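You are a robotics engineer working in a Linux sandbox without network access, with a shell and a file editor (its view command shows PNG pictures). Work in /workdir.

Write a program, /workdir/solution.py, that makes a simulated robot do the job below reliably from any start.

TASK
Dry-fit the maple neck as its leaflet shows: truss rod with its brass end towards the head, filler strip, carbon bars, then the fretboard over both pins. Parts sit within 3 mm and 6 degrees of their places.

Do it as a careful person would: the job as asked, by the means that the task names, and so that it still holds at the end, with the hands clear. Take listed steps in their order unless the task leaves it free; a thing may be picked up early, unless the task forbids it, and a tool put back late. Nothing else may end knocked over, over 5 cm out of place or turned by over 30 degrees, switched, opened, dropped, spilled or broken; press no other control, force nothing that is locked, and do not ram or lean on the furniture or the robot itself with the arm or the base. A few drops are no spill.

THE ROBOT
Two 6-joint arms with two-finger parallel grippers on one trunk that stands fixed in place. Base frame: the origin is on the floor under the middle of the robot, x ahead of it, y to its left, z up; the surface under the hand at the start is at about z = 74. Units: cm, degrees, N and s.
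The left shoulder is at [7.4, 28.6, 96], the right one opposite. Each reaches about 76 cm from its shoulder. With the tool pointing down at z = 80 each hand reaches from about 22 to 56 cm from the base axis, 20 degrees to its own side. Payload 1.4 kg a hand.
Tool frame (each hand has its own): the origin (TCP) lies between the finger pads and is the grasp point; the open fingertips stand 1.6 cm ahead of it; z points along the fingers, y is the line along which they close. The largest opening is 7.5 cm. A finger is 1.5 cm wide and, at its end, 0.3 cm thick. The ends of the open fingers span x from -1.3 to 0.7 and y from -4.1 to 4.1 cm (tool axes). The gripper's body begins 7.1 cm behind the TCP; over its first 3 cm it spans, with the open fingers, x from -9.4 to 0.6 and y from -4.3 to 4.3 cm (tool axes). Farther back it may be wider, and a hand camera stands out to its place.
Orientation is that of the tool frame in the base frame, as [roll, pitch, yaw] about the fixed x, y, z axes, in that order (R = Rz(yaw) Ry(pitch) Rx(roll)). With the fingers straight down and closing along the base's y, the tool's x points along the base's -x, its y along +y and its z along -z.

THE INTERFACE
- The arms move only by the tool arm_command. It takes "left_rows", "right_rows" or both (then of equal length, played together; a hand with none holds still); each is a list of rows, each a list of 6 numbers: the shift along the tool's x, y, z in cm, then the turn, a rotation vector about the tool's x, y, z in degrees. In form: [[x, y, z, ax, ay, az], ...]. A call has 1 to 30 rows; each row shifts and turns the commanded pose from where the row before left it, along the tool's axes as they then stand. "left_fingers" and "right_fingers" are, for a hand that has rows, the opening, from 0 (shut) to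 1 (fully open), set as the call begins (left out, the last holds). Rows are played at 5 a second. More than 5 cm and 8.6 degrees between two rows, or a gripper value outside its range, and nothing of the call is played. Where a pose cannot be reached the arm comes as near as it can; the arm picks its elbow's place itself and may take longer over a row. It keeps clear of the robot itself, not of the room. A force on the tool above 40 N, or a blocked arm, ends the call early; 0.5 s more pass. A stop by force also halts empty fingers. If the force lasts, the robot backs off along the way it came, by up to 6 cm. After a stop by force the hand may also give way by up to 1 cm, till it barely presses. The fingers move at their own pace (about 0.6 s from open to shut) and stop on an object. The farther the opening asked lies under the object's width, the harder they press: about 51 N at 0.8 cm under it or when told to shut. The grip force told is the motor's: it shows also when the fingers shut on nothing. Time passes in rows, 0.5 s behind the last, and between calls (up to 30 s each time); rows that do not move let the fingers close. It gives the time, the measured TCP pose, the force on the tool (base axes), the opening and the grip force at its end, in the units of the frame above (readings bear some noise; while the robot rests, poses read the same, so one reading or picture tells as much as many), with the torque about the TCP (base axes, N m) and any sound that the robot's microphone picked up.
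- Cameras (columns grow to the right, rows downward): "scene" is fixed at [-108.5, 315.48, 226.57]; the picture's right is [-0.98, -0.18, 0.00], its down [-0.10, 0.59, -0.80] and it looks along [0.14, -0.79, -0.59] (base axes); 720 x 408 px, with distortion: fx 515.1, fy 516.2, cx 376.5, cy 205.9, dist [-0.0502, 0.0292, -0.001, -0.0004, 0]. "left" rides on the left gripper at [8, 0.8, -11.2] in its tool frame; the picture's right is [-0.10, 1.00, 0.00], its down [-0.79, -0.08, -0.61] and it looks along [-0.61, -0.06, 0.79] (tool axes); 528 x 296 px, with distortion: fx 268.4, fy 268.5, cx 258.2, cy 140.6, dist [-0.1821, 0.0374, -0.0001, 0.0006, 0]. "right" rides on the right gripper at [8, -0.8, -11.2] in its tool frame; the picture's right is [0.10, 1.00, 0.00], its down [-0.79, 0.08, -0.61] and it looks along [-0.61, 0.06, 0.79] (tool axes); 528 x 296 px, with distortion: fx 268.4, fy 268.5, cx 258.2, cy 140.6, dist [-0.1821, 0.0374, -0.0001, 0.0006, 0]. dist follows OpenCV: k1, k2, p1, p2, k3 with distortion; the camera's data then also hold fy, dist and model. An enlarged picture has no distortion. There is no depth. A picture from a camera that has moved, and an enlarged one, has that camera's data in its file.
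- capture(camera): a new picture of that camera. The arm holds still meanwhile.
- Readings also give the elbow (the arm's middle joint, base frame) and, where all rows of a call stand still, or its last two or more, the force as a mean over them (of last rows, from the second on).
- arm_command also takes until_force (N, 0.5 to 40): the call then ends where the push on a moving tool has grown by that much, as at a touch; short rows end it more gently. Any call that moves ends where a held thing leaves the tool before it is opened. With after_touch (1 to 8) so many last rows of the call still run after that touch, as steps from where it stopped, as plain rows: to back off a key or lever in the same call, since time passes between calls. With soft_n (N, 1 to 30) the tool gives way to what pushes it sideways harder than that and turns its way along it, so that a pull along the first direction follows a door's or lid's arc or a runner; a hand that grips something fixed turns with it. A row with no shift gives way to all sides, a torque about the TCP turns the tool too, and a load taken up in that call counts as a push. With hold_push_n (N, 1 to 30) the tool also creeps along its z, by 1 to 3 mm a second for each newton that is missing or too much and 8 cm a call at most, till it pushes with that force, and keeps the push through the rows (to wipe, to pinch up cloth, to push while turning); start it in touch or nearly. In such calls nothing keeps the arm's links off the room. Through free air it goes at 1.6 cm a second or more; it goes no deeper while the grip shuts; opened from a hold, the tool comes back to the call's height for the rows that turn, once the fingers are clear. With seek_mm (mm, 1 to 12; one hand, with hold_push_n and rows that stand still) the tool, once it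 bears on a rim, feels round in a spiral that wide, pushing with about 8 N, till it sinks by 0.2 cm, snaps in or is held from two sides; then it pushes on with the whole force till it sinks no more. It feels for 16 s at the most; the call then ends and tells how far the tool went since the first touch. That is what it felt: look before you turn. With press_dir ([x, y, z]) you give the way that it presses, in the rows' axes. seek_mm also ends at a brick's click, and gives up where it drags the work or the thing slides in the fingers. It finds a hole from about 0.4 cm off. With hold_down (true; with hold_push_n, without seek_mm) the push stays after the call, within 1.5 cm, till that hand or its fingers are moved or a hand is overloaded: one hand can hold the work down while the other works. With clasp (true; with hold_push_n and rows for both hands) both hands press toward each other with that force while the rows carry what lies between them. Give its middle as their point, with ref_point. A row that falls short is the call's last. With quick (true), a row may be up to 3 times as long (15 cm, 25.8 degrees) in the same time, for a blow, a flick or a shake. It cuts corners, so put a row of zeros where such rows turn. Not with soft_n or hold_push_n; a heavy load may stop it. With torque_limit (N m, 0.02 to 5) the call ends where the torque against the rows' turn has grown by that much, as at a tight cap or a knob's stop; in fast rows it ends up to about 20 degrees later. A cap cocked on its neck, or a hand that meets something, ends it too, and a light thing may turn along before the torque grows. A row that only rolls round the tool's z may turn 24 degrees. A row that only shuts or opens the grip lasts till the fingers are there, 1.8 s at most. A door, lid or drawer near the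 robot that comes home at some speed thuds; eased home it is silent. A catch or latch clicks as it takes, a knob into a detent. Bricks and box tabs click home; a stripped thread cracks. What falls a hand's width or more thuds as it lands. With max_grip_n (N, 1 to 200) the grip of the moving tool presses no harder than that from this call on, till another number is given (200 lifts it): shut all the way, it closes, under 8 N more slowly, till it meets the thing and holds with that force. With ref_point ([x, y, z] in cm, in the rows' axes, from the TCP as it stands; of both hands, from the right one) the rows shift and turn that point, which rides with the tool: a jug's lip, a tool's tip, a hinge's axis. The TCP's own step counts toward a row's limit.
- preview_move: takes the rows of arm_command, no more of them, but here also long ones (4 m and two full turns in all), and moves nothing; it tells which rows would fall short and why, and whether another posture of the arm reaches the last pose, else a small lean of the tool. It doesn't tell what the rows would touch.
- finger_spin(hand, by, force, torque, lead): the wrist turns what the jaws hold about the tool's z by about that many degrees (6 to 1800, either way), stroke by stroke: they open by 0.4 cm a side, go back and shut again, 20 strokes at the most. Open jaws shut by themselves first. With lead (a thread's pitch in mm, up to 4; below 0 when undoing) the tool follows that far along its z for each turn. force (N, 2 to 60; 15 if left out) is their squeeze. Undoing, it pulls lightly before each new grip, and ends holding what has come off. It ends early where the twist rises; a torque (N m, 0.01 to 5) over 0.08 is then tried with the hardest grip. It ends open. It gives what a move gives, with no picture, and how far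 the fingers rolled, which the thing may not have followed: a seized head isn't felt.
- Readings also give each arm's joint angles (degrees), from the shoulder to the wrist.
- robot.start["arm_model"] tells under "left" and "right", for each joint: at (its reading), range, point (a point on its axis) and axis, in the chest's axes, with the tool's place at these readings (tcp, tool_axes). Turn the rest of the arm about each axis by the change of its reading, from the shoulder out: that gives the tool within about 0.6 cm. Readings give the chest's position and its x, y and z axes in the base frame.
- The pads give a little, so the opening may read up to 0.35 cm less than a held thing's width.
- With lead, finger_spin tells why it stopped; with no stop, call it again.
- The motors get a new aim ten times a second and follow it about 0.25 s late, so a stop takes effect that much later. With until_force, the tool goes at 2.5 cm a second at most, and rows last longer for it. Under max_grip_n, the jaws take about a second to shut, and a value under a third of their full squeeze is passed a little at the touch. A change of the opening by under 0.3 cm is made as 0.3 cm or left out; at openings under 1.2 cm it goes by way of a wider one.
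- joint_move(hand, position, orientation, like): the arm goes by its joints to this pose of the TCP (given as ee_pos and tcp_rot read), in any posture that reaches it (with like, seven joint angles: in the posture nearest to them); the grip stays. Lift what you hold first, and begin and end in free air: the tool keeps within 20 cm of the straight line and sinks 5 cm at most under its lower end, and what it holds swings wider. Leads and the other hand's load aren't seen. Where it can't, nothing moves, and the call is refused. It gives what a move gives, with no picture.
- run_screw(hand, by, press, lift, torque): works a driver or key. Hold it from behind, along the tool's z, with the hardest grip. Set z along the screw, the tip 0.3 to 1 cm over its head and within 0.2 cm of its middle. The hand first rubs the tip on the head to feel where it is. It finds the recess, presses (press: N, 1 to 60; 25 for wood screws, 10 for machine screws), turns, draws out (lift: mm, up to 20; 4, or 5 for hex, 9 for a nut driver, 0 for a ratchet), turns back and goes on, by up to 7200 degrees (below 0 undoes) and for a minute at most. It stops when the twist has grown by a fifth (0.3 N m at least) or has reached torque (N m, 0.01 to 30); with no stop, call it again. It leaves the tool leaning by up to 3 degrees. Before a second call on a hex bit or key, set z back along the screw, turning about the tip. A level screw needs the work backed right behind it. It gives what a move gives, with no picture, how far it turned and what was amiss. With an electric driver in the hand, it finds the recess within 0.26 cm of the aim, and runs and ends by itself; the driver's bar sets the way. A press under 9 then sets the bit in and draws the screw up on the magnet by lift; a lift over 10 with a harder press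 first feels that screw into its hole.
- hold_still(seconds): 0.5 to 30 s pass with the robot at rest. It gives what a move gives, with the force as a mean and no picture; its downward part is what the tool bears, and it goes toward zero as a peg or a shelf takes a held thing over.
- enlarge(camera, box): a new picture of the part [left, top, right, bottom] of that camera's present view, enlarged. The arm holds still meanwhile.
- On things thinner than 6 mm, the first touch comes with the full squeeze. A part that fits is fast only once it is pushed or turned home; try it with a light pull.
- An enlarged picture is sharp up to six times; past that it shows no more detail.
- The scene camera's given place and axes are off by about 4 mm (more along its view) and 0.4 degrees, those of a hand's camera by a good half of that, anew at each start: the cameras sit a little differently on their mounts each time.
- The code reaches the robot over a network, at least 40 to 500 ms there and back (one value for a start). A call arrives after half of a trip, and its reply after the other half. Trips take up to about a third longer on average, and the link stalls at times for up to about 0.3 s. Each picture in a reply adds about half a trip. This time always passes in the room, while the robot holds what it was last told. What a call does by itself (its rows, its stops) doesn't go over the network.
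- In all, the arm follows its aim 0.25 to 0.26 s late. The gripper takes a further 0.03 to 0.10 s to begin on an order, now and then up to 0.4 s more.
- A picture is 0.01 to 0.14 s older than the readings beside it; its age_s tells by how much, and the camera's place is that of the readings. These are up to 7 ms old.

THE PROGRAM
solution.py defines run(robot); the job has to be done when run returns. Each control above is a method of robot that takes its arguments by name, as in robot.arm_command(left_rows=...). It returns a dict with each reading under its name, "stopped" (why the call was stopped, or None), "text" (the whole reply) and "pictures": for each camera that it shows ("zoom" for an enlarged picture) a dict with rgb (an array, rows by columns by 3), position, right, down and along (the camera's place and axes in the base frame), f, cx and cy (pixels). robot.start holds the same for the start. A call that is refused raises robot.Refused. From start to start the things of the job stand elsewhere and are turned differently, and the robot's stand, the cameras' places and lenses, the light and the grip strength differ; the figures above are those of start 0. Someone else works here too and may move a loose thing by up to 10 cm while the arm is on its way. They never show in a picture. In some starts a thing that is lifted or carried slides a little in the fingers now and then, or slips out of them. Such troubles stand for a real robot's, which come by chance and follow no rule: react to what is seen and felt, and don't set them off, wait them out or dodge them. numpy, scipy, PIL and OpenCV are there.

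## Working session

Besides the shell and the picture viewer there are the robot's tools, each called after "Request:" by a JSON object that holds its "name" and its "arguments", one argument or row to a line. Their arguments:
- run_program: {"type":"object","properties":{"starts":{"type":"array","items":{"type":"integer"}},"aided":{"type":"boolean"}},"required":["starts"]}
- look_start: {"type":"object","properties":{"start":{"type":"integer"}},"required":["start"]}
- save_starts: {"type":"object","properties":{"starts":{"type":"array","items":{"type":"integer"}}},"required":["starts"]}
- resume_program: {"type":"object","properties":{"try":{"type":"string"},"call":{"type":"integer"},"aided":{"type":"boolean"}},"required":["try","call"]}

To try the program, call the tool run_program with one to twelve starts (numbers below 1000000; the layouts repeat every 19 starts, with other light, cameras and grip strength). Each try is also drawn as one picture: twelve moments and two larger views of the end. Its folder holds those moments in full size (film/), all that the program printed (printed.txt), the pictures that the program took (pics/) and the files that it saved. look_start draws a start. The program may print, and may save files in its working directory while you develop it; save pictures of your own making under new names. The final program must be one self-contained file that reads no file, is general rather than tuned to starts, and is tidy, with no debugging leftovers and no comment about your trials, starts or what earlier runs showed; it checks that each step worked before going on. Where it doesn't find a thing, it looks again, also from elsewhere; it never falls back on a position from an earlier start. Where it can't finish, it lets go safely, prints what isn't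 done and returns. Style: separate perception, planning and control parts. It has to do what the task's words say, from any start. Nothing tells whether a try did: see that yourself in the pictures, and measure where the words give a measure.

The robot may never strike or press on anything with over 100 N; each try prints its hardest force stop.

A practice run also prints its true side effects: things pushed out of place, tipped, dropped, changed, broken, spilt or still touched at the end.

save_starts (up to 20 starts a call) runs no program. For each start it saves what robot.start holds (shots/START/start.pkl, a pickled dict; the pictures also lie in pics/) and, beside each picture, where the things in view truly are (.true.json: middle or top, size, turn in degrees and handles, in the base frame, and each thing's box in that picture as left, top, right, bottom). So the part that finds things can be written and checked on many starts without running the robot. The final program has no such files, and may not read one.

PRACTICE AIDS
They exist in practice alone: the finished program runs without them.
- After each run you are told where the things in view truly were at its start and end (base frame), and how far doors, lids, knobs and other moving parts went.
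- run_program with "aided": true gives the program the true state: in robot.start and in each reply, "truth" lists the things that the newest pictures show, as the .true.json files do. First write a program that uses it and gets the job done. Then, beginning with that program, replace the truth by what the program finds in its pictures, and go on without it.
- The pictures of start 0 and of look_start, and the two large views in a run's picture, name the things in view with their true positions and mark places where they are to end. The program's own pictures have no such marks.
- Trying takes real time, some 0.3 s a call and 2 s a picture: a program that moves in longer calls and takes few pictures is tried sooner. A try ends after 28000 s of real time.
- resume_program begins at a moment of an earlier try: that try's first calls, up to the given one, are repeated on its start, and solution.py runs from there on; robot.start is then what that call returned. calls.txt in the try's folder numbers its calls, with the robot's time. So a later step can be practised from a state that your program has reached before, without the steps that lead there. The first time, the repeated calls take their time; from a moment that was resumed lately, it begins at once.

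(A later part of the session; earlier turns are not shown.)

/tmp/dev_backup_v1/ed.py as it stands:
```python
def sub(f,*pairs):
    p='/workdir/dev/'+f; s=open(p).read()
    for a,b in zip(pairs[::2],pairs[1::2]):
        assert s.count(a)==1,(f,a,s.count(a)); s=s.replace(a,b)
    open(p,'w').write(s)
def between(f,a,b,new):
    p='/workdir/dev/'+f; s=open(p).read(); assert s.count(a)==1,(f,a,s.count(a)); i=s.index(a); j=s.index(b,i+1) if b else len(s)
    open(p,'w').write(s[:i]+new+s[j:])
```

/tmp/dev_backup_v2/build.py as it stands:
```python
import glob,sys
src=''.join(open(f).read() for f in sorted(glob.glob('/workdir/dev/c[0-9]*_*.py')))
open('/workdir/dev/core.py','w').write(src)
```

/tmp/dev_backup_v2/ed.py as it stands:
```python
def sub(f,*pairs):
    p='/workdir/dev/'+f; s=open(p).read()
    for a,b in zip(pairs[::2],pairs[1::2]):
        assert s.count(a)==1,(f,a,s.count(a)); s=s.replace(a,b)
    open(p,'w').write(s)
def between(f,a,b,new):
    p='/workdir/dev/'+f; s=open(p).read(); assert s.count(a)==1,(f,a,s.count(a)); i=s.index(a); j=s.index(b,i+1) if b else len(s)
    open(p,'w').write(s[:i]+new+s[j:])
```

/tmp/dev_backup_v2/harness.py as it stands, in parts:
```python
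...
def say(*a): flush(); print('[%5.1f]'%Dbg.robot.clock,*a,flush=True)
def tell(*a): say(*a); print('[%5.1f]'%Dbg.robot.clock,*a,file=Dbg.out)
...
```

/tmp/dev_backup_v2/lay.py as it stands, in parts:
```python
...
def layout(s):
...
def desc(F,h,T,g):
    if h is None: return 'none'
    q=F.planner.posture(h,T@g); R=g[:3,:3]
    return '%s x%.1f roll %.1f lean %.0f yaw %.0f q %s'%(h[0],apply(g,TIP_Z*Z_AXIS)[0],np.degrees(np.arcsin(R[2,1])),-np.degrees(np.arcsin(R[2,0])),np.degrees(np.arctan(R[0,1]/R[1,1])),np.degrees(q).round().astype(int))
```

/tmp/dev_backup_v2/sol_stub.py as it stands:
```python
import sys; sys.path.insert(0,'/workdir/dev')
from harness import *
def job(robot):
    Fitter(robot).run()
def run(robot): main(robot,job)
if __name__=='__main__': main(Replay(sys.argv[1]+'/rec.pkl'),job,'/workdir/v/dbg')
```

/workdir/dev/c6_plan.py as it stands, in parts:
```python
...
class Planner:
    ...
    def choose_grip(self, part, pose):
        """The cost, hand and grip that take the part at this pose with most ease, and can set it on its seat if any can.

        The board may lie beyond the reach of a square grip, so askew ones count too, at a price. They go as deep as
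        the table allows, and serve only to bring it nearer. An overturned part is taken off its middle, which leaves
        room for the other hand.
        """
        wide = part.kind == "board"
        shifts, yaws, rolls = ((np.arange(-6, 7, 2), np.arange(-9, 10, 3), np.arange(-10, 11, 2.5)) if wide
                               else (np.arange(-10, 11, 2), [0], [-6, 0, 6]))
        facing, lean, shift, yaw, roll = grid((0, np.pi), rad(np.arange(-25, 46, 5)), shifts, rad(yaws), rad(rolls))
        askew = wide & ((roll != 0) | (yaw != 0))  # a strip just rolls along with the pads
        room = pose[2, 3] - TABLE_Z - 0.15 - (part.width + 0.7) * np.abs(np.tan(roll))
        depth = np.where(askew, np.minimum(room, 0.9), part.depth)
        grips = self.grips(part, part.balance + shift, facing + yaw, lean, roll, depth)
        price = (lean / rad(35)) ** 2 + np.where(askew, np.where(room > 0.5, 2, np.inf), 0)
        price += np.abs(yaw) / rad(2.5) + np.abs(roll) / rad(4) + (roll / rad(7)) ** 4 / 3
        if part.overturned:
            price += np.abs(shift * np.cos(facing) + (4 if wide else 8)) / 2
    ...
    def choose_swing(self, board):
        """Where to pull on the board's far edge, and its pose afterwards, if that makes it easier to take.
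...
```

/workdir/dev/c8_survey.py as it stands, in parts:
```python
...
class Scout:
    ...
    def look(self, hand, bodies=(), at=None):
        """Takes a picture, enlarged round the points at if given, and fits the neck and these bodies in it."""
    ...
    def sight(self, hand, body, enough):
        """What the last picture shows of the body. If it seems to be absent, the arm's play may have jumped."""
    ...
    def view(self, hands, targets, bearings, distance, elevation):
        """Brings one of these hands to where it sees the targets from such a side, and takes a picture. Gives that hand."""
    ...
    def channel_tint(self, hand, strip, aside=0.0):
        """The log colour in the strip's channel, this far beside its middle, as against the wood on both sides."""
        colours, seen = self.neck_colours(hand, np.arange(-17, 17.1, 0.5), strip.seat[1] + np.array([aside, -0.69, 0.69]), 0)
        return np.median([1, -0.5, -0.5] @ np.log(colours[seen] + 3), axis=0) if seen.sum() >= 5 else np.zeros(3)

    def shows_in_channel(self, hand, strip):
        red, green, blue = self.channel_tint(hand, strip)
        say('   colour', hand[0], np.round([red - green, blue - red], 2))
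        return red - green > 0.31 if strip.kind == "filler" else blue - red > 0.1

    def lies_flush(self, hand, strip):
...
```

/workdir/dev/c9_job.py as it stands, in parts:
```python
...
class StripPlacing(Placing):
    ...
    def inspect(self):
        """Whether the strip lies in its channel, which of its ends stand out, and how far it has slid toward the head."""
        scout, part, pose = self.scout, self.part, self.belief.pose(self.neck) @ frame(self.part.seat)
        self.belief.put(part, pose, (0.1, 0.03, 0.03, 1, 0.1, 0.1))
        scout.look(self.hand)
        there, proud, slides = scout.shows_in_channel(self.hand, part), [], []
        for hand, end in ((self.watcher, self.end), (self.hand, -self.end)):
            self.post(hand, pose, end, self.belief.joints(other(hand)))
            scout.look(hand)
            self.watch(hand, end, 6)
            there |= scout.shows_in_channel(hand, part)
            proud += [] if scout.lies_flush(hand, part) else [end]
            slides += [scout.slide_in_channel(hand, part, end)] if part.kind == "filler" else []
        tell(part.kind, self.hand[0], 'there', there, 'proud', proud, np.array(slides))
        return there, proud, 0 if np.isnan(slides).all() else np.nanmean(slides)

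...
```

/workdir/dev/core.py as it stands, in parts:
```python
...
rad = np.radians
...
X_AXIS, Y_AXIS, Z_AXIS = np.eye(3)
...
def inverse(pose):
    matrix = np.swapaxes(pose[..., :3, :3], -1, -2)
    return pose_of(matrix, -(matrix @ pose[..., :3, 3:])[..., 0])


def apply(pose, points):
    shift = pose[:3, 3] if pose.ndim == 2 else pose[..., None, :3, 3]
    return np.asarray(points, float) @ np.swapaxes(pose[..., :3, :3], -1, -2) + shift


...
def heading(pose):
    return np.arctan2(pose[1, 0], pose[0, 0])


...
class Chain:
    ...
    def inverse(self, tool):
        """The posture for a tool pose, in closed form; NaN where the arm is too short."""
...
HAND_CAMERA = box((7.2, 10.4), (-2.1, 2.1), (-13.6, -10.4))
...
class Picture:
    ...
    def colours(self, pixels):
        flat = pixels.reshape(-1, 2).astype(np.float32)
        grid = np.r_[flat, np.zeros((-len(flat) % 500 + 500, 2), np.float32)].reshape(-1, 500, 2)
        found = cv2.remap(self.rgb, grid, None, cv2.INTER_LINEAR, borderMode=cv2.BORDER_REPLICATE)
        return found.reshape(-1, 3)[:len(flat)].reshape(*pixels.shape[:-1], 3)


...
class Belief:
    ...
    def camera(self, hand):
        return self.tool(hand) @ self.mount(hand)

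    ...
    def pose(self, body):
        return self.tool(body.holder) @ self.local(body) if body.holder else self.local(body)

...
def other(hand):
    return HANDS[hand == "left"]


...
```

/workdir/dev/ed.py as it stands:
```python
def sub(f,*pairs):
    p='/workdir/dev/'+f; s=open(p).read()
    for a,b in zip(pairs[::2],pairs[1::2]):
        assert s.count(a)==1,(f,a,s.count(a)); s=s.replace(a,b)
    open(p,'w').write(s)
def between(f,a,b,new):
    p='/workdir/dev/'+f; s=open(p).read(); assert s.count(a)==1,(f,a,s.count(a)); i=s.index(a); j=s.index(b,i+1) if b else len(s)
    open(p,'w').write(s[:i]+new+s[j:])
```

```bash
cd /workdir/dev; cat lay.py | head -40; ls ../shots | tr '\n' ' '; grep -H "fretboard .* grip" ../runs/0[3-5]*/log.txt | awk '{v=$(NF-1); if (v>43||v<-43) print}' | cut -c1-190 | head -40
```

```text
import sys; sys.path.insert(0,'/workdir/dev')
from harness import *
import json,glob
def layout(s):
    st=pickle.load(open(f'/workdir/shots/{s}/start.pkl','rb')); L=[]
    for f in glob.glob(f'/workdir/shots/{s}/pics/*.true.json'):
        d=json.load(open(f)); L+=d if isinstance(d,list) else d.get('things',d)
    get=lambda n:[t for t in L if t['name']==n]
    class R: start=st
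    F=Fitter(R)
    if get('bushing block'): b=get('bushing block')[0]; N=frame((*b['centre'][:2],77.4),rad(b['yaw'])*Z_AXIS)@frame((43.5,17.5,0))
    else: b=get('slotted fretboard')[0]; N=frame((*b['centre'][:2],77.4),rad(round(b['yaw']/45)*45)*Z_AXIS)@frame((-3,-11,0)); print('(guessed)')
    F.belief.put(F.neck,N,np.ones(6))
    t=get('slotted fretboard')[0]; F.belief.put(F.parts[-1],frame((*t['centre'][:2],75.8),rad(t['yaw'])*Z_AXIS),np.ones(6))
    return F,get
def desc(F,h,T,g):
    if h is None: return 'none'
    q=F.planner.posture(h,T@g); R=g[:3,:3]
    return '%s x%.1f roll %.1f lean %.0f yaw %.0f q %s'%(h[0],apply(g,TIP_Z*Z_AXIS)[0],np.degrees(np.arcsin(R[2,1])),-np.degrees(np.arcsin(R[2,0])),np.degrees(np.arctan(R[0,1]/R[1,1])),np.degrees(q).round().astype(int))
0 1 10 11 12 13 14 15 16 17 18 2 3 4 5 6 7 8 9 ../runs/032_start43/log.txt:[302.0] fretboard right [ 64.92 -15.09  75.82] grip [-0.3  -0.16  0.45] [10.65 44.61  1.09]
../runs/032_start47/log.txt:[269.0] fretboard left [64.58  1.19 75.81] grip [-7.58 -0.23  0.46] [ 12.97 -44.     4.59]
../runs/032_start47/log.txt:[319.0] fretboard left [63.53  1.21 75.85] grip [-5.67 -0.15  0.54] [  5.9  -44.7    7.55]
../runs/032_start49/log.txt:[401.6] fretboard right [58.39 -6.08 75.83] grip [ 0.27 -0.    1.04] [ 0. 45.  0.]
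../runs/032_start55/log.txt:[392.1] fretboard right [63.23 -0.75 75.84] grip [ 5.65 -0.22  0.43] [12.97 44.   -4.59]
../runs/033_start112/log.txt:[ 19.9] fretboard left [63.77 -0.99 75.8 ] grip [-7.59 -0.23  0.47] [ 12.97 -44.     4.59]
../runs/033_start123/log.txt:[ 19.7] fretboard left [64.74  1.38 75.8 ] grip [-7.59 -0.23  0.47] [ 12.97 -44.     4.59]
../runs/033_start131/log.txt:[ 46.4] fretboard right [63.21 -0.47 75.83] grip [ 5.77 -0.15  0.54] [ 5.9  44.7  -7.55]
../runs/033_start66/log.txt:[ 17.7] fretboard left [64.78  1.14 75.8 ] grip [-7.59 -0.23  0.47] [ 12.97 -44.     4.59]
../runs/033_start74/log.txt:[ 20.7] fretboard right [64.02 -0.97 75.8 ] grip [ 5.69 -0.23  0.47] [12.97 44.   -4.59]
../runs/033_start85/log.txt:[ 18.0] fretboard left [64.82  1.38 75.8 ] grip [-7.59 -0.23  0.47] [ 12.97 -44.     4.59]
../runs/033_start85/log.txt:[ 41.3] fretboard left [64.8   1.63 75.82] grip [-7.57 -0.22  0.45] [ 12.97 -44.     4.59]
../runs/033_start93/log.txt:[ 17.7] fretboard left [63.76 -0.73 75.8 ] grip [-5.59 -0.23  0.47] [ 12.97 -44.     4.59]
../runs/034_start3/log.txt:[ 38.0] fretboard right [59.19 -6.86 75.82] grip [ 0.27 -0.    1.04] [ 0. 45.  0.]
../runs/047_start212/log.txt:[337.1] fretboard right [59.31 -6.98 75.83] grip [ 0.27 -0.    1.04] [ 0. 45.  0.]
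../runs/047_start214/log.txt:[330.1] fretboard right [ 64.85 -15.28  75.81] grip [-0.3  -0.16  0.46] [10.65 44.61  1.09]
../runs/048_start3/log.txt:[410.1] fretboard right [59.32 -6.93 75.82] grip [ 2.27 -0.    1.04] [ 0. 45.  0.]
../runs/048_start5/log.txt:[383.6] fretboard right [ 64.91 -15.24  75.79] grip [-0.27 -0.17  0.48] [10.65 44.61  1.09]
../runs/048_start5/log.txt:[434.7] fretboard right [ 62.87 -15.3   76.43] grip [-0.23 -0.15  0.54] [ 5.9  44.7  -7.55]
../runs/048_start8/log.txt:[506.1] fretboard right [ 63.36 -10.37  75.83] grip [-0.32 -0.12  0.43] [ 9.48 44.88  3.93]
../runs/048_start8/log.txt:[606.5] fretboard right [ 61.59 -10.84  75.84] grip [-4.35 -0.12  0.42] [ 7.09 44.67 -3.72]
../runs/049_start11/log.txt:[342.2] fretboard right [58.23 -5.92 75.83] grip [ 0.27 -0.    1.04] [ 0. 45.  0.]
../runs/049_start3/log.txt:[311.3] fretboard right [59.26 -6.93 75.82] grip [ 2.27 -0.    1.04] [ 0. 45.  0.]
../runs/049_start5/log.txt:[360.8] fretboard right [ 64.93 -15.35  75.81] grip [-0.3  -0.16  0.46] [10.65 44.61  1.09]
../runs/049_start8/log.txt:[341.6] fretboard right [ 63.32 -10.39  75.85] grip [-0.33 -0.12  0.42] [ 9.48 44.88  3.93]
../runs/050_start212/log.txt:[371.5] fretboard right [59.21 -6.94 75.82] grip [ 0.27 -0.    1.04] [ 0. 45.  0.]
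../runs/050_start214/log.txt:[358.9] fretboard right [ 64.82 -15.34  75.81] grip [-0.3  -0.16  0.46] [10.65 44.61  1.09]
../runs/050_start218/log.txt:[334.9] fretboard left [63.59  1.32 75.82] grip [-5.44 -0.13  0.31] [  9.45 -44.5    2.74]
../runs/051_start11/log.txt:[249.6] fretboard right [58.34 -5.87 75.86] grip [ 0.27 -0.    1.04] [ 0. 45.  0.]
../runs/051_start5/log.txt:[254.5] fretboard right [ 64.86 -15.21  75.8 ] grip [-0.29 -0.16  0.47] [10.65 44.61  1.09]
../runs/051_start8/log.txt:[249.6] fretboard right [ 63.31 -10.28  75.85] grip [-0.33 -0.12  0.42] [ 9.48 44.88  3.93]
../runs/052_start5/log.txt:[370.7] fretboard right [ 64.91 -15.22  75.82] grip [-0.31 -0.16  0.45] [10.65 44.61  1.09]
```

```bash
cd /workdir/dev; PYTHONPATH=. python3 - <<'EOF'
from ed import *
sub('c6_plan.py','''rad(np.arange(-25, 46, 5)), shifts''','''rad(np.arange(-25, MAXLEAN, 5)), shifts''')
EOF
python3 build.py; cat > t8.py <<'EOF'
from lay import *
core.say=core.tell=lambda *a:None
for s in (0,1,2,3,5,6,8,9,11,13,17,18):
  for ml in (46,41):
    core.MAXLEAN=ml
    F,get=layout(s); b=F.parts[-1]; P=F.planner; T=F.belief.pose(b)
    c,h,g=P.choose_grip(b,T); pt,sw=P.choose_swing(b); r='%d %d %s cost %.1f %s'%(s,ml,T[:2,3].round(),c,desc(F,h,T,g))
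    if pt: c,h,g=P.choose_grip(b,sw); r+=' | swung cost %.1f %s'%(c,desc(F,h,sw,g))
    if h: r+=' cam %.2f'%apply(g,HAND_CAMERA.corners)[:,2].min()
    print(r)
EOF
python3 t8.py
```

```text
0 46 [56.  1.] cost 1.8 l x-1.0 roll 0.0 lean 40 yaw 0 q [ 22  66  49  42  54 -59] cam 2.37
0 41 [56.  1.] cost 1.8 l x-1.0 roll 0.0 lean 40 yaw 0 q [ 22  66  49  42  54 -59] cam 2.37
1 46 [ 44. -42.] cost 0.2 r x-1.0 roll 0.0 lean -0 yaw 0 q [-11  45  87  45  90 -56] cam 11.48
1 41 [ 44. -42.] cost 0.2 r x-1.0 roll 0.0 lean -0 yaw 0 q [-11  45  87  45  90 -56] cam 11.48
2 46 [ 60. -14.] cost 4.4 r x-1.2 roll 5.0 lean -20 yaw 0 q [  8  70  46  53  71 100] | swung cost 1.3 r x-0.9 roll 0.0 lean -20 yaw 0 q [  7  70  44  58  70 104] cam 13.39
2 41 [ 60. -14.] cost 4.4 r x-1.2 roll 5.0 lean -20 yaw 0 q [  8  70  46  53  71 100] | swung cost 1.3 r x-0.9 roll 0.0 lean -20 yaw 0 q [  7  70  44  58  70 104] cam 13.39
3 46 [59. -8.] cost 5.3 r x-1.2 roll 5.0 lean -25 yaw 0 q [ 12  73  41  52  66 103] | swung cost 2.2 r x-0.9 roll 0.0 lean 40 yaw 0 q [ 16  68  45  47  53 -64] cam 2.37
3 41 [59. -8.] cost 5.3 r x-1.2 roll 5.0 lean -25 yaw 0 q [ 12  73  41  52  66 103] | swung cost 2.2 r x-0.9 roll 0.0 lean 40 yaw 0 q [ 16  68  45  47  53 -64] cam 2.37
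5 46 [ 65. -15.] cost 12.0 r x-1.4 roll -10.0 lean 44 yaw 9 q [  8  72  41  38  50 -67] | swung cost 8.2 r x-1.6 roll -7.5 lean 45 yaw 3 q [  8  72  42  40  49 -67] cam 0.06
5 41 [ 65. -15.] cost 14.3 r x-1.4 roll -10.0 lean 39 yaw 9 q [  9  74  36  43  55 -67] | swung cost 8.4 r x-1.4 roll -10.0 lean 39 yaw 0 q [  9  71  41  43  54 -71] cam 1.42
6 46 [53. 24.] cost 0.7 l x-0.9 roll 0.0 lean 5 yaw 0 q [  9  58  62  54  87 -36] cam 10.58
6 41 [53. 24.] cost 0.7 l x-0.9 roll 0.0 lean 5 yaw 0 q [  9  58  62  54  87 -36] cam 10.58
(guessed)
8 46 [ 65. -11.] cost 20.2 r x0.6 roll -10.0 lean 44 yaw 9 q [  9  77  31  44  50 -69] | swung cost 8.9 r x-1.4 roll -10.0 lean 44 yaw 0 q [ 12  72  41  39  50 -68] cam 0.10
(guessed)
8 41 [ 65. -11.] cost 27.4 r x2.6 roll -10.0 lean 39 yaw 9 q [  9  79  24  51  54 -71] | swung cost 9.6 r x-1.4 roll -10.0 lean 39 yaw 3 q [ 13  71  41  39  56 -65] cam 1.42
9 46 [65.  1.] cost 21.9 l x-6.5 roll 10.0 lean 44 yaw -9 q [ 14  77  32  40  52 -62] | swung cost 13.8 l x-4.4 roll 7.5 lean 45 yaw -6 q [ 16  73  40  34  53 -57] cam 0.06
9 41 [65.  1.] cost inf none | swung cost 14.5 l x-4.5 roll 10.0 lean 39 yaw -6 q [ 18  72  41  35  59 -58] cam 1.42
11 46 [61. -7.] cost 7.8 r x-1.6 roll -7.5 lean 45 yaw 3 q [ 16  70  45  39  49 -68] | swung cost 2.2 r x-0.9 roll 0.0 lean 45 yaw 0 q [ 15  68  48  42  49 -61] cam 1.04
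11 41 [61. -7.] cost 7.9 r x-1.5 roll -7.5 lean 40 yaw 3 q [ 17  71  41  43  54 -68] | swung cost 2.5 r x-0.9 roll 0.0 lean 40 yaw 0 q [ 17  70  41  48  53 -62] cam 2.37
13 46 [61. -9.] cost 6.7 r x-1.6 roll -7.5 lean 45 yaw 0 q [ 13  71  43  41  49 -70] | swung cost 2.1 r x-0.9 roll 0.0 lean 45 yaw 0 q [ 13  68  48  41  49 -60] cam 1.04
13 41 [61. -9.] cost 7.5 r x-1.5 roll -7.5 lean 40 yaw 3 q [ 15  70  44  41  55 -66] | swung cost 2.4 r x-0.9 roll 0.0 lean 40 yaw 0 q [ 14  70  41  48  54 -61] cam 2.37
17 46 [65. -0.] cost 20.6 l x-6.5 roll 10.0 lean 44 yaw -9 q [ 15  76  33  37  53 -60] | swung cost 14.1 l x-4.5 roll 10.0 lean 44 yaw -3 q [ 17  73  40  33  54 -59] cam 0.10
17 41 [65. -0.] cost inf none | swung cost 15.4 l x-6.5 roll 10.0 lean 39 yaw -3 q [ 17  72  39  38  58 -62] cam 1.42
18 46 [ 66. -15.] cost inf none | swung cost 9.3 r x-1.5 roll -7.5 lean 45 yaw 6 q [  8  71  42  39  50 -65] cam 0.06
18 41 [ 66. -15.] cost inf none | swung cost 9.5 r x-1.4 roll -10.0 lean 39 yaw 3 q [  9  71  40  42  55 -69] cam 1.42
```

```bash
cd /workdir/dev; PYTHONPATH=. python3 - <<'EOF'
from ed import *
sub('c6_plan.py','''rad(np.arange(-25, MAXLEAN, 5)), shifts''','''rad(np.arange(-25, 41, 5)), shifts''')
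EOF
cat > t8.py <<'EOF'
import glob,re,numpy as np
R={}
for f in sorted(glob.glob('/workdir/runs/0[3-5]*/log.txt')):
    c=[]
    for l in open(f):
        m=re.search(r'colour (\w) \[\s*(\S+)\s+(\S+)\s*\]',l)
        if m: c.append((float(m[2]),float(m[3])))
        m=re.search(r'\] (rod|bar|filler) (\w) there (\w+) proud (\[.*?\])',l)
        if m and len(c)>=3:
            v=[x[0] if m[1]=='filler' else x[1] for x in c[-3:]]; R.setdefault(m[1],[]).append((v,f.split('/')[-2],m[3],m[4])); c=[]
for k,L in R.items():
    th=.31 if k=='filler' else .1
    V=np.array([l[0] for l in L]); ok=V[:,0]>th; print(k,len(L),'first pos',ok.sum(),'pct first',np.percentile(V[ok,0],[0,5,50]).round(2),'sides',np.percentile(V[ok,1:],[0,5,50]).round(2))
    for l in L:
        if l[0][0]<=th+.08 or (k!='rod' and min(l[0][1:])<th): print('   ',l)
EOF
python3 t8.py
```

```text
rod 27 first pos 22 pct first [0.14 0.63 1.33] sides [-0.03  0.07  0.17]
    ([-0.55, -0.24, -0.44], '048_start1', 'False', '[]')
    ([-0.43, -0.15, -0.05], '048_start2', 'False', '[]')
    ([-0.07, -0.3, 0.0], '048_start4', 'False', '[]')
    ([0.14, 1.01, -0.03], '048_start8', 'True', '[-1]')
    ([-0.35, 0.99, -0.04], '048_start8', 'True', '[-1]')
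    ([-0.33, 0.66, -0.02], '048_start8', 'True', '[]')
filler 17 first pos 17 pct first [0.32 0.34 0.42] sides [0.36 0.42 0.46]
    ([0.39, 0.46, 0.44], '032_start43', 'True', '[]')
    ([0.35, 0.46, 0.44], '032_start46', 'True', '[]')
    ([0.37, 0.46, 0.45], '032_start48', 'True', '[]')
    ([0.37, 0.45, 0.46], '047_start214', 'True', '[]')
    ([0.32, 0.46, 0.45], '047_start217', 'True', '[]')
    ([0.35, 0.36, 0.38], '050_start212', 'True', '[1]')
bar 48 first pos 33 pct first [0.12 0.13 0.24] sides [0.   0.37 0.42]
    ([0.13, 0.4, 0.39], '032_start45', 'True', '[]')
    ([0.08, 0.38, 0.4], '032_start45', 'True', '[]')
    ([0.16, 0.41, 0.45], '032_start47', 'True', '[]')
    ([0.18, 0.41, 0.44], '032_start49', 'True', '[]')
    ([-0.08, 0.37, 0.41], '032_start55', 'True', '[]')
    ([-0.13, 0.38, 0.38], '032_start55', 'True', '[]')
    ([0.15, 0.4, 0.44], '047_start212', 'True', '[]')
    ([0.07, 0.42, 0.42], '047_start212', 'True', '[]')
    ([0.17, 0.39, 0.4], '047_start214', 'True', '[]')
    ([-0.06, 0.4, 0.42], '048_start0', 'True', '[]')
    ([-0.13, 0.39, 0.37], '048_start0', 'True', '[]')
    ([-0.25, -0.31, -0.61], '048_start1', 'False', '[]')
    ([0.13, 0.42, 0.44], '048_start10', 'True', '[]')
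    ([-0.23, -0.07, -0.18], '048_start10', 'False', '[]')
    ([-0.4, -0.24, -0.06], '048_start2', 'False', '[]')
    ([0.12, 0.39, 0.42], '048_start3', 'True', '[]')
    ([0.12, 0.46, 0.0], '048_start4', 'True', '[]')
    ([-0.03, 0.2, -0.58], '048_start4', 'True', '[1, -1]')
    ([0.1, 0.42, 0.5], '048_start4', 'True', '[]')
    ([-0.19, 0.3, 0.43], '048_start5', 'True', '[]')
    ([-0.18, 0.31, 0.38], '048_start5', 'True', '[]')
    ([0.18, 0.39, 0.45], '048_start8', 'True', '[]')
    ([0.09, 0.4, 0.46], '050_start212', 'True', '[]')
    ([0.08, 0.42, 0.43], '050_start212', 'True', '[]')
```

```bash
cd /workdir/dev; PYTHONPATH=. python3 - <<'EOF'
from ed import *
sub('c8_survey.py','''        return np.median([1, -0.5, -0.5] @ np.log(colours[seen] + 3), axis=0) if seen.sum() >= 5 else np.zeros(3)

    def shows_in_channel(self, hand, strip):
        red, green, blue = self.channel_tint(hand, strip)
        say('   colour', hand[0], np.round([red - green, blue - red], 2))
        return red - green > 0.31 if strip.kind == "filler" else blue - red > 0.1
''','''        return np.median([1, -0.5, -0.5] @ np.log(colours[seen] + 3), axis=0) if seen.sum() >= 5 else np.full(3, np.nan)

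    def shows_in_channel(self, hand, strip):
        """Whether the strip's colour fills its channel; None if the channel is out of sight."""
        red, green, blue = self.channel_tint(hand, strip)
        say('   colour', hand[0], np.round([red - green, blue - red], 2))
        if np.isnan(red):
            return None
        return red - green > 0.27 if strip.kind == "filler" else blue - red > (0.3 if strip.kind == "rod" else 0.12)

    def shows_from_above(self, hand, rod):
        """Whether the rod lies in its channel, which is so deep that this takes a view from straight above."""
        neck = self.belief.pose(self.neck)
        _, y, z = apply(inverse(neck), self.belief.camera(hand)[:3, 3])
        if abs(y) < 0.25 * z:
            self.look(hand)
            if self.shows_in_channel(hand, rod):
                return True
        targets = apply(neck, np.outer((0, 6, -6, 12, -12), X_AXIS))
        hand = self.view([hand, other(hand)], targets, heading(neck) + rad([0, 180]), 20, 75)
        return bool(hand and self.shows_in_channel(hand, rod))
''')
sub('c9_job.py','''        scout.look(self.hand)
        there, proud, slides = scout.shows_in_channel(self.hand, part), [], []
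        for hand, end''','''        if part.kind == "rod" and not scout.shows_from_above(self.hand, part):
            return False, [], 0
        seen, proud, slides = [], [], []
        for hand, end''')
sub('c9_job.py','''            there |= scout.shows_in_channel(hand, part)
''','''            seen.append(scout.shows_in_channel(hand, part))
''')
sub('c9_job.py','''        tell(part.kind, self.hand[0], 'there', there,''','''        there = part.kind == "rod" or (any(seen) and False not in seen)
        tell(part.kind, self.hand[0], 'there', there,''')
EOF
python3 build.py; cp sol_stub.py ../solution.py; cat c5_find.py
```

```text
# ======================================================================================
# Perception 3: finding the things in a view from above, made from the pictures
# ======================================================================================

def table_colour(colours):
    """The green table's among these log colours, or None. Taken relative to it, colours lose the light's tint."""
    green = (colours[..., 1] > colours[..., 0] - 0.02) & (colours @ [0.5, -1, 0.5] < -0.1)
    return np.median(colours[green], axis=0) if green.sum() > 500 else None


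class TopView:
    """Log colours of the table as seen from above, for things at a given height. Rows go along y, columns along x."""

    CELL = 0.23
    CORNER = np.array([5.0, -72.0])
    SHAPE = (628, 348)

    def __init__(self, height):
        rows, columns = np.indices(self.SHAPE)
        self.points = np.dstack([self.CORNER + self.CELL * np.dstack([columns, rows]), np.full(self.SHAPE, height)])
        self.colour = np.zeros((*self.SHAPE, 3), np.float32)
        self.detail = np.zeros(self.SHAPE, np.float32)

    def add(self, picture, camera, hidden):
        """Each place keeps the colour of the picture that shows it in most detail."""
        points = apply(inverse(camera), self.points)
        pixels = picture.project(points)
        coarse = points[2::4, 2::4]
        covered = hidden(coarse.reshape(-1, 3)).reshape(coarse.shape[:2])
        covered = cv2.resize(covered.astype(np.float32), self.SHAPE[::-1]) > 0
        detail = picture.focal[0] * (camera[2, 3] - self.points[0, 0, 2]) / (points ** 2).sum(axis=2)
        detail *= picture.contains(pixels, 1) & ~covered & (detail > 2.6)
        colour = np.log(picture.colours(pixels) + 10)
        table, better = table_colour(colour[detail > 0]), detail > self.detail
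        if table is not None:
            self.colour[better], self.detail[better] = colour[better] - table, detail[better]

    def colours_at(self, pose, points):
        cells = np.rint((apply(pose, points)[:, 1::-1] - self.CORNER[::-1]) / self.CELL).astype(int)
        return self.colour[tuple(np.clip(cells, 0, np.subtract(self.SHAPE, 1)).T)]

    def sweep(self, pattern, length, count):
        """The best places for a long straight thing, as (score, pose); pattern rates its cross-section from 0 to 1."""
        seen = (self.detail > 0).astype(np.float32)
        if not seen.any():
            return []
        centre, radius = cv2.minEnclosingCircle(cv2.convexHull(cv2.findNonZero(seen)))
        size, cells = 2 * int(radius) + 41, int(length / self.CELL) | 1
        found = []
        for angle in rad(np.arange(0, 180, 1.5)):
            turn = rotation(angle * Z_AXIS)[:2, :2]
            warp = np.c_[turn, centre - turn @ [size // 2, size // 2]]
            values, known = (cv2.warpAffine(layer, warp, (size, size), flags=cv2.INTER_LINEAR | cv2.WARP_INVERSE_MAP)
                             for layer in (self.colour, seen))
            rating = np.clip(pattern(*cv2.split(cv2.blur(values, (5, 1)))), 0, 1)
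            rating = (cv2.dilate(rating, np.ones((3, 1))) - 0.4) * (cv2.erode(known, np.ones((7, 5))) > 0.99)
            inner, outer = (cv2.boxFilter(rating, -1, (n, 1), normalize=False) for n in (cells, cells + 16))
            score = cv2.blur((2 * inner - outer) / (0.6 * cells), (3, 3))
            for _ in range(count):
                _, top, _, (column, row) = cv2.minMaxLoc(score)
                score[max(row - 7, 0):row + 8] = -1
                place = self.CORNER + self.CELL * warp @ [column, row, 1]
                found.append((top, frame((*place, self.points[0, 0, 2]), angle * Z_AXIS)))
        best = []
        for score, pose in sorted(found, key=lambda item: -item[0]):
            if score > 0.15 and len(best) < count and not any(overlap(pose, other, length) for _, other in best):
                best.append((score, pose))
        return best


def overlap(pose, other, length):
    """Whether two long things would lie along one another."""
    points = apply(inverse(other) @ pose, np.linspace(-0.5, 0.5, 21)[:, None] * length * X_AXIS)
    return ((np.abs(points[:, 1]) < 1.1) & (np.abs(points[:, 0]) < length / 2)).mean() > 0.3


def reversed_pose(pose):
    return pose @ frame(turn=np.pi * Z_AXIS)


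def aside(layer, cells):
    return np.roll(layer, cells, axis=0)


def ridge(layer, cells=5):
    return layer - np.maximum(aside(layer, cells), aside(layer, -cells))


def likeness(kind, red, green, blue):
    """How well log colours, relative to the table's, suit this kind of part; from 0 to 1."""
    redder, bluer, scatter = {"rod": (-0.3, 0.66, 0.42), "filler": (0.68, -0.12, 0.12), "bar": (0.19, 0.16, 0.1),
                              "board": (0.48, 0.04, 0.1)}[kind]
    return np.exp(-0.5 * (np.hypot(red - green - redder, blue - green - bluer) / scatter) ** 4)


def neck_pattern(red, green, blue):
    """Three dark channels between four bright lands."""
    groove = ridge(-(red + green) / 2, 3)
    return np.minimum(groove, np.minimum(aside(groove, 6), aside(groove, -6))) / 0.15


def rod_pattern(red, green, blue):
    return np.minimum(ridge(blue - red), blue - red - 0.15) / 0.25


def filler_pattern(red, green, blue):
    return np.minimum(ridge(red - green), red - green - 0.25) / 0.2


def bar_pattern(red, green, blue):
    """Black, or grey where it mirrors the light, and not the shaded side of something coloured."""
    colour = cv2.dilate(np.maximum(red - green - 0.5, blue - red - 0.45), np.ones((5, 1)))
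    return np.minimum(np.maximum(ridge(-green) / 0.25, ridge(blue - green) / 0.09), -colour / 0.08)


def board_pattern(red, green, blue):
    tint = (red + blue) / 2 - green
    inside = np.minimum(aside(tint, 8), aside(tint, -8))
    return np.minimum(inside - np.maximum(aside(tint, 16), aside(tint, -16)) + 0.04, inside - 0.12) / 0.12


def fallen_board_pattern(red, green, blue):
    """It may lean, or be half hidden, and so look narrow."""
    return cv2.blur(cv2.erode(likeness("board", red, green, blue), np.ones((5, 1))), (1, 9)) / 0.6


def candidates(view, kind, ahead=X_AXIS):
    """The poses at which a thing of this kind may lie, the likeliest first. It points ahead unless it shows otherwise."""
    pattern, length, count, least = {
        "neck": (neck_pattern, 37.2, 2, 0.15), "rod": (rod_pattern, 38.1, 2, 0.4), "filler": (filler_pattern, 40.6, 3, 0.4),
        "bar": (bar_pattern, 37.0, 6, 0.4), "board": (board_pattern, NECK_LENGTH, 2, 0.35),
        "fallen board": (fallen_board_pattern, NECK_LENGTH, 1, 0.35)}[kind]
    poses = [pose if pose[:3, 0] @ ahead > 0 else reversed_pose(pose)
             for score, pose in view.sweep(pattern, length, count) if score > least]
    patch = np.array([(x, y, 0) for x in (-0.3, 0, 0.3) for y in (-0.3, 0, 0.3)])

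    def brass(pose):
        return np.sort(view.colours_at(pose, 2 * patch + (NUT_X - SLEEVE_X) * X_AXIS) @ YELLOWER)[-3:].mean()

    def dots(pose):
        return np.mean([view.colours_at(pose, patch + (*dot, 0))[:, 2].max() for dot in DOTS])

    if kind == "rod":
        poses = [reversed_pose(pose) if brass(reversed_pose(pose)) > brass(pose) + 0.2 else pose for pose in poses]
        return [pose @ frame(-SLEEVE_X * X_AXIS) for pose in poses]
    if kind == "board":
        return [max(pose, reversed_pose(pose), key=dots) for pose in poses]
    return poses


# ======================================================================================
# Perception 4: how a fallen part lies
# ======================================================================================

class CrossSection:
    """Votes of pictures from several sides on a long part's roll, z and y at one place along it.

    Places in the section are complex numbers, y + z j, in the axes of a level pose on the table.
    """

    CELL, ROLLS = 0.04, rad(np.arange(-90, 90, 5))

    def __init__(self, part, pose):
        self.kind, self.pose = part.kind, pose
        half = 2.2 + part.width / 2
        self.places = np.arange(-half, half, self.CELL) + 1j * np.arange(-0.5, 6, self.CELL)[:, None]
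        corners = np.array([1, 1, -1, -1]) * part.width / 2 + np.array([1j, -1j, -1j, 1j]) * part.height / 2
        self.corners = np.outer(np.exp(1j * self.ROLLS), corners)
        self.votes = np.tile(np.float32(-0.1 * self.places.real ** 2), (len(self.ROLLS), 1, 1))

    def points(self, places, x=0.0):
        return apply(self.pose, np.stack(np.broadcast_arrays(x, places.real, places.imag), axis=-1))

    def at(self, layer, shift):
        """The layer's values this far from each place."""
        warp = np.c_[np.eye(2), (shift.real / self.CELL, shift.imag / self.CELL)]
        return cv2.warpAffine(np.float32(layer), warp, layer.shape[::-1], flags=cv2.INTER_LINEAR | cv2.WARP_INVERSE_MAP)

    def keep_out_of(self, solids, pose):
        """Rules out the places at which the part would reach into the table, or into these solids at this pose."""
        points = apply(inverse(pose), self.points(self.places))
        gap = np.min([self.places.imag, *(solid.distance(points) for solid in solids)], axis=0)
        for votes, corners in zip(self.votes, self.corners):
            votes -= 10 * np.clip(-0.1 - np.min([self.at(gap, corner) for corner in corners], axis=0), 0, 1)

    def add(self, picture, camera, hidden, table):
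        """A picture votes for edges at the part's corners, for its colour between them, and for other colours beyond."""
        eye = complex(*(inverse(self.pose) @ camera)[1:3, 3])
        ahead, across = 2j - eye, np.arange(-7, 7, 0.02)
        lines = self.points(2j + 1j * ahead / abs(ahead) * across, np.linspace(-2, 2, 15)[:, None])
        pixels = picture.project(apply(inverse(camera), lines))
        colours = np.log(np.median(picture.colours(pixels), axis=0) + 10) - table
        step = np.linalg.norm(np.roll(colours, 3, axis=0) - np.roll(colours, -3, axis=0), axis=1)
        peaks = (step >= cv2.dilate(step, np.ones((9, 1))).ravel()) * step ** 2 / (step ** 2 + 0.2 ** 2)
        edges = np.minimum(np.convolve(peaks, np.exp(-0.5 * (np.arange(-12, 13) / 4) ** 2), "same"), 1)

        rays = (self.places - eye) / ahead
        lines = np.minimum(np.searchsorted(across, rays.imag / rays.real * abs(ahead)), len(across) - 1)
        coarse = apply(inverse(camera), self.points(self.places[2::4, 2::4] + 0.25j))
        covered = cv2.resize(np.float32(hidden(coarse.reshape(-1, 3)).reshape(coarse.shape[:2])), lines.shape[::-1])
        seen = picture.contains(pixels, 3).all(axis=0)[lines] & (covered < 0.5)
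        edges, like = ((values[lines] - 0.4) * seen for values in (edges, likeness(self.kind, *colours.T)))
        for votes, corners in zip(self.votes, self.corners):
            sighted = corners / ahead * abs(ahead)
            first, last, nearest = sighted.imag.argmin(), sighted.imag.argmax(), sighted.real.argmin()
            beyond = 0.16 * np.exp(1j * np.angle(corners[last] - corners[first]))
            votes += self.at(edges, corners[first]) + self.at(edges, corners[last])
            votes += sum(self.at(like, place) for place in np.linspace(corners[first], corners[last], 11)[1:-1]) / 6
            votes -= 0.4 * (self.at(like, corners[first] - beyond) + self.at(like, corners[last] + beyond))
            if np.abs(sighted[[first, last]].imag - sighted[nearest].imag).min() > 0.1:
                votes += np.maximum(self.at(edges, corners[nearest]), 0)

    def joined(self, section):
        """The pose of the part's middle that this section and a like one farther along agree on best."""
        rows, columns = round(2.2 / self.CELL), round(1 / self.CELL)  # how far apart the two places may be
        window = np.ones((2 * rows + 1, 2 * columns + 1), np.uint8)
        askew = 2 * (np.abs(self.ROLLS) > rad(50)) if self.kind == "board" else np.minimum(np.abs(np.sin(2 * self.ROLLS)), 0.5) * 4.4
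        votes = self.votes + [cv2.dilate(layer, window) for layer in section.votes] - askew[:, None, None]
        roll, *cell = np.unravel_index(votes.argmax(), votes.shape)
        apart = (self.places - self.places[tuple(cell)]) / self.CELL
        partner = np.where((np.abs(apart.real) < columns + 0.5) & (np.abs(apart.imag) < rows + 0.5), section.votes[roll], -np.inf)
        near, far = self.points(self.places[tuple(cell)]), section.points(self.places.flat[partner.argmax()])
        x, y, z = unit(far - near)
        say('   section', round(np.degrees(self.ROLLS[roll])), near, far, round(float(votes.max()), 1))
        return frame((near + far) / 2, Rotation.from_euler("xyz", (self.ROLLS[roll], -np.arcsin(z), np.arctan2(y, x))).as_matrix())


def attitudes(part, middle):
    """The ways in which the part may lie with its cross-section like this: whether overturned, and its middle's pose."""
    if part.kind == "board":
        return list(itertools.product((False, True), (middle, reversed_pose(middle))))
    roll = roll_of(middle)
    on_side = abs(roll) > rad(45 if part.kind == "filler" else 65)
    return [(on_side and part.kind != "filler", middle @ frame(turn=on_side * -np.sign(roll) * np.pi / 2 * X_AXIS))]
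```

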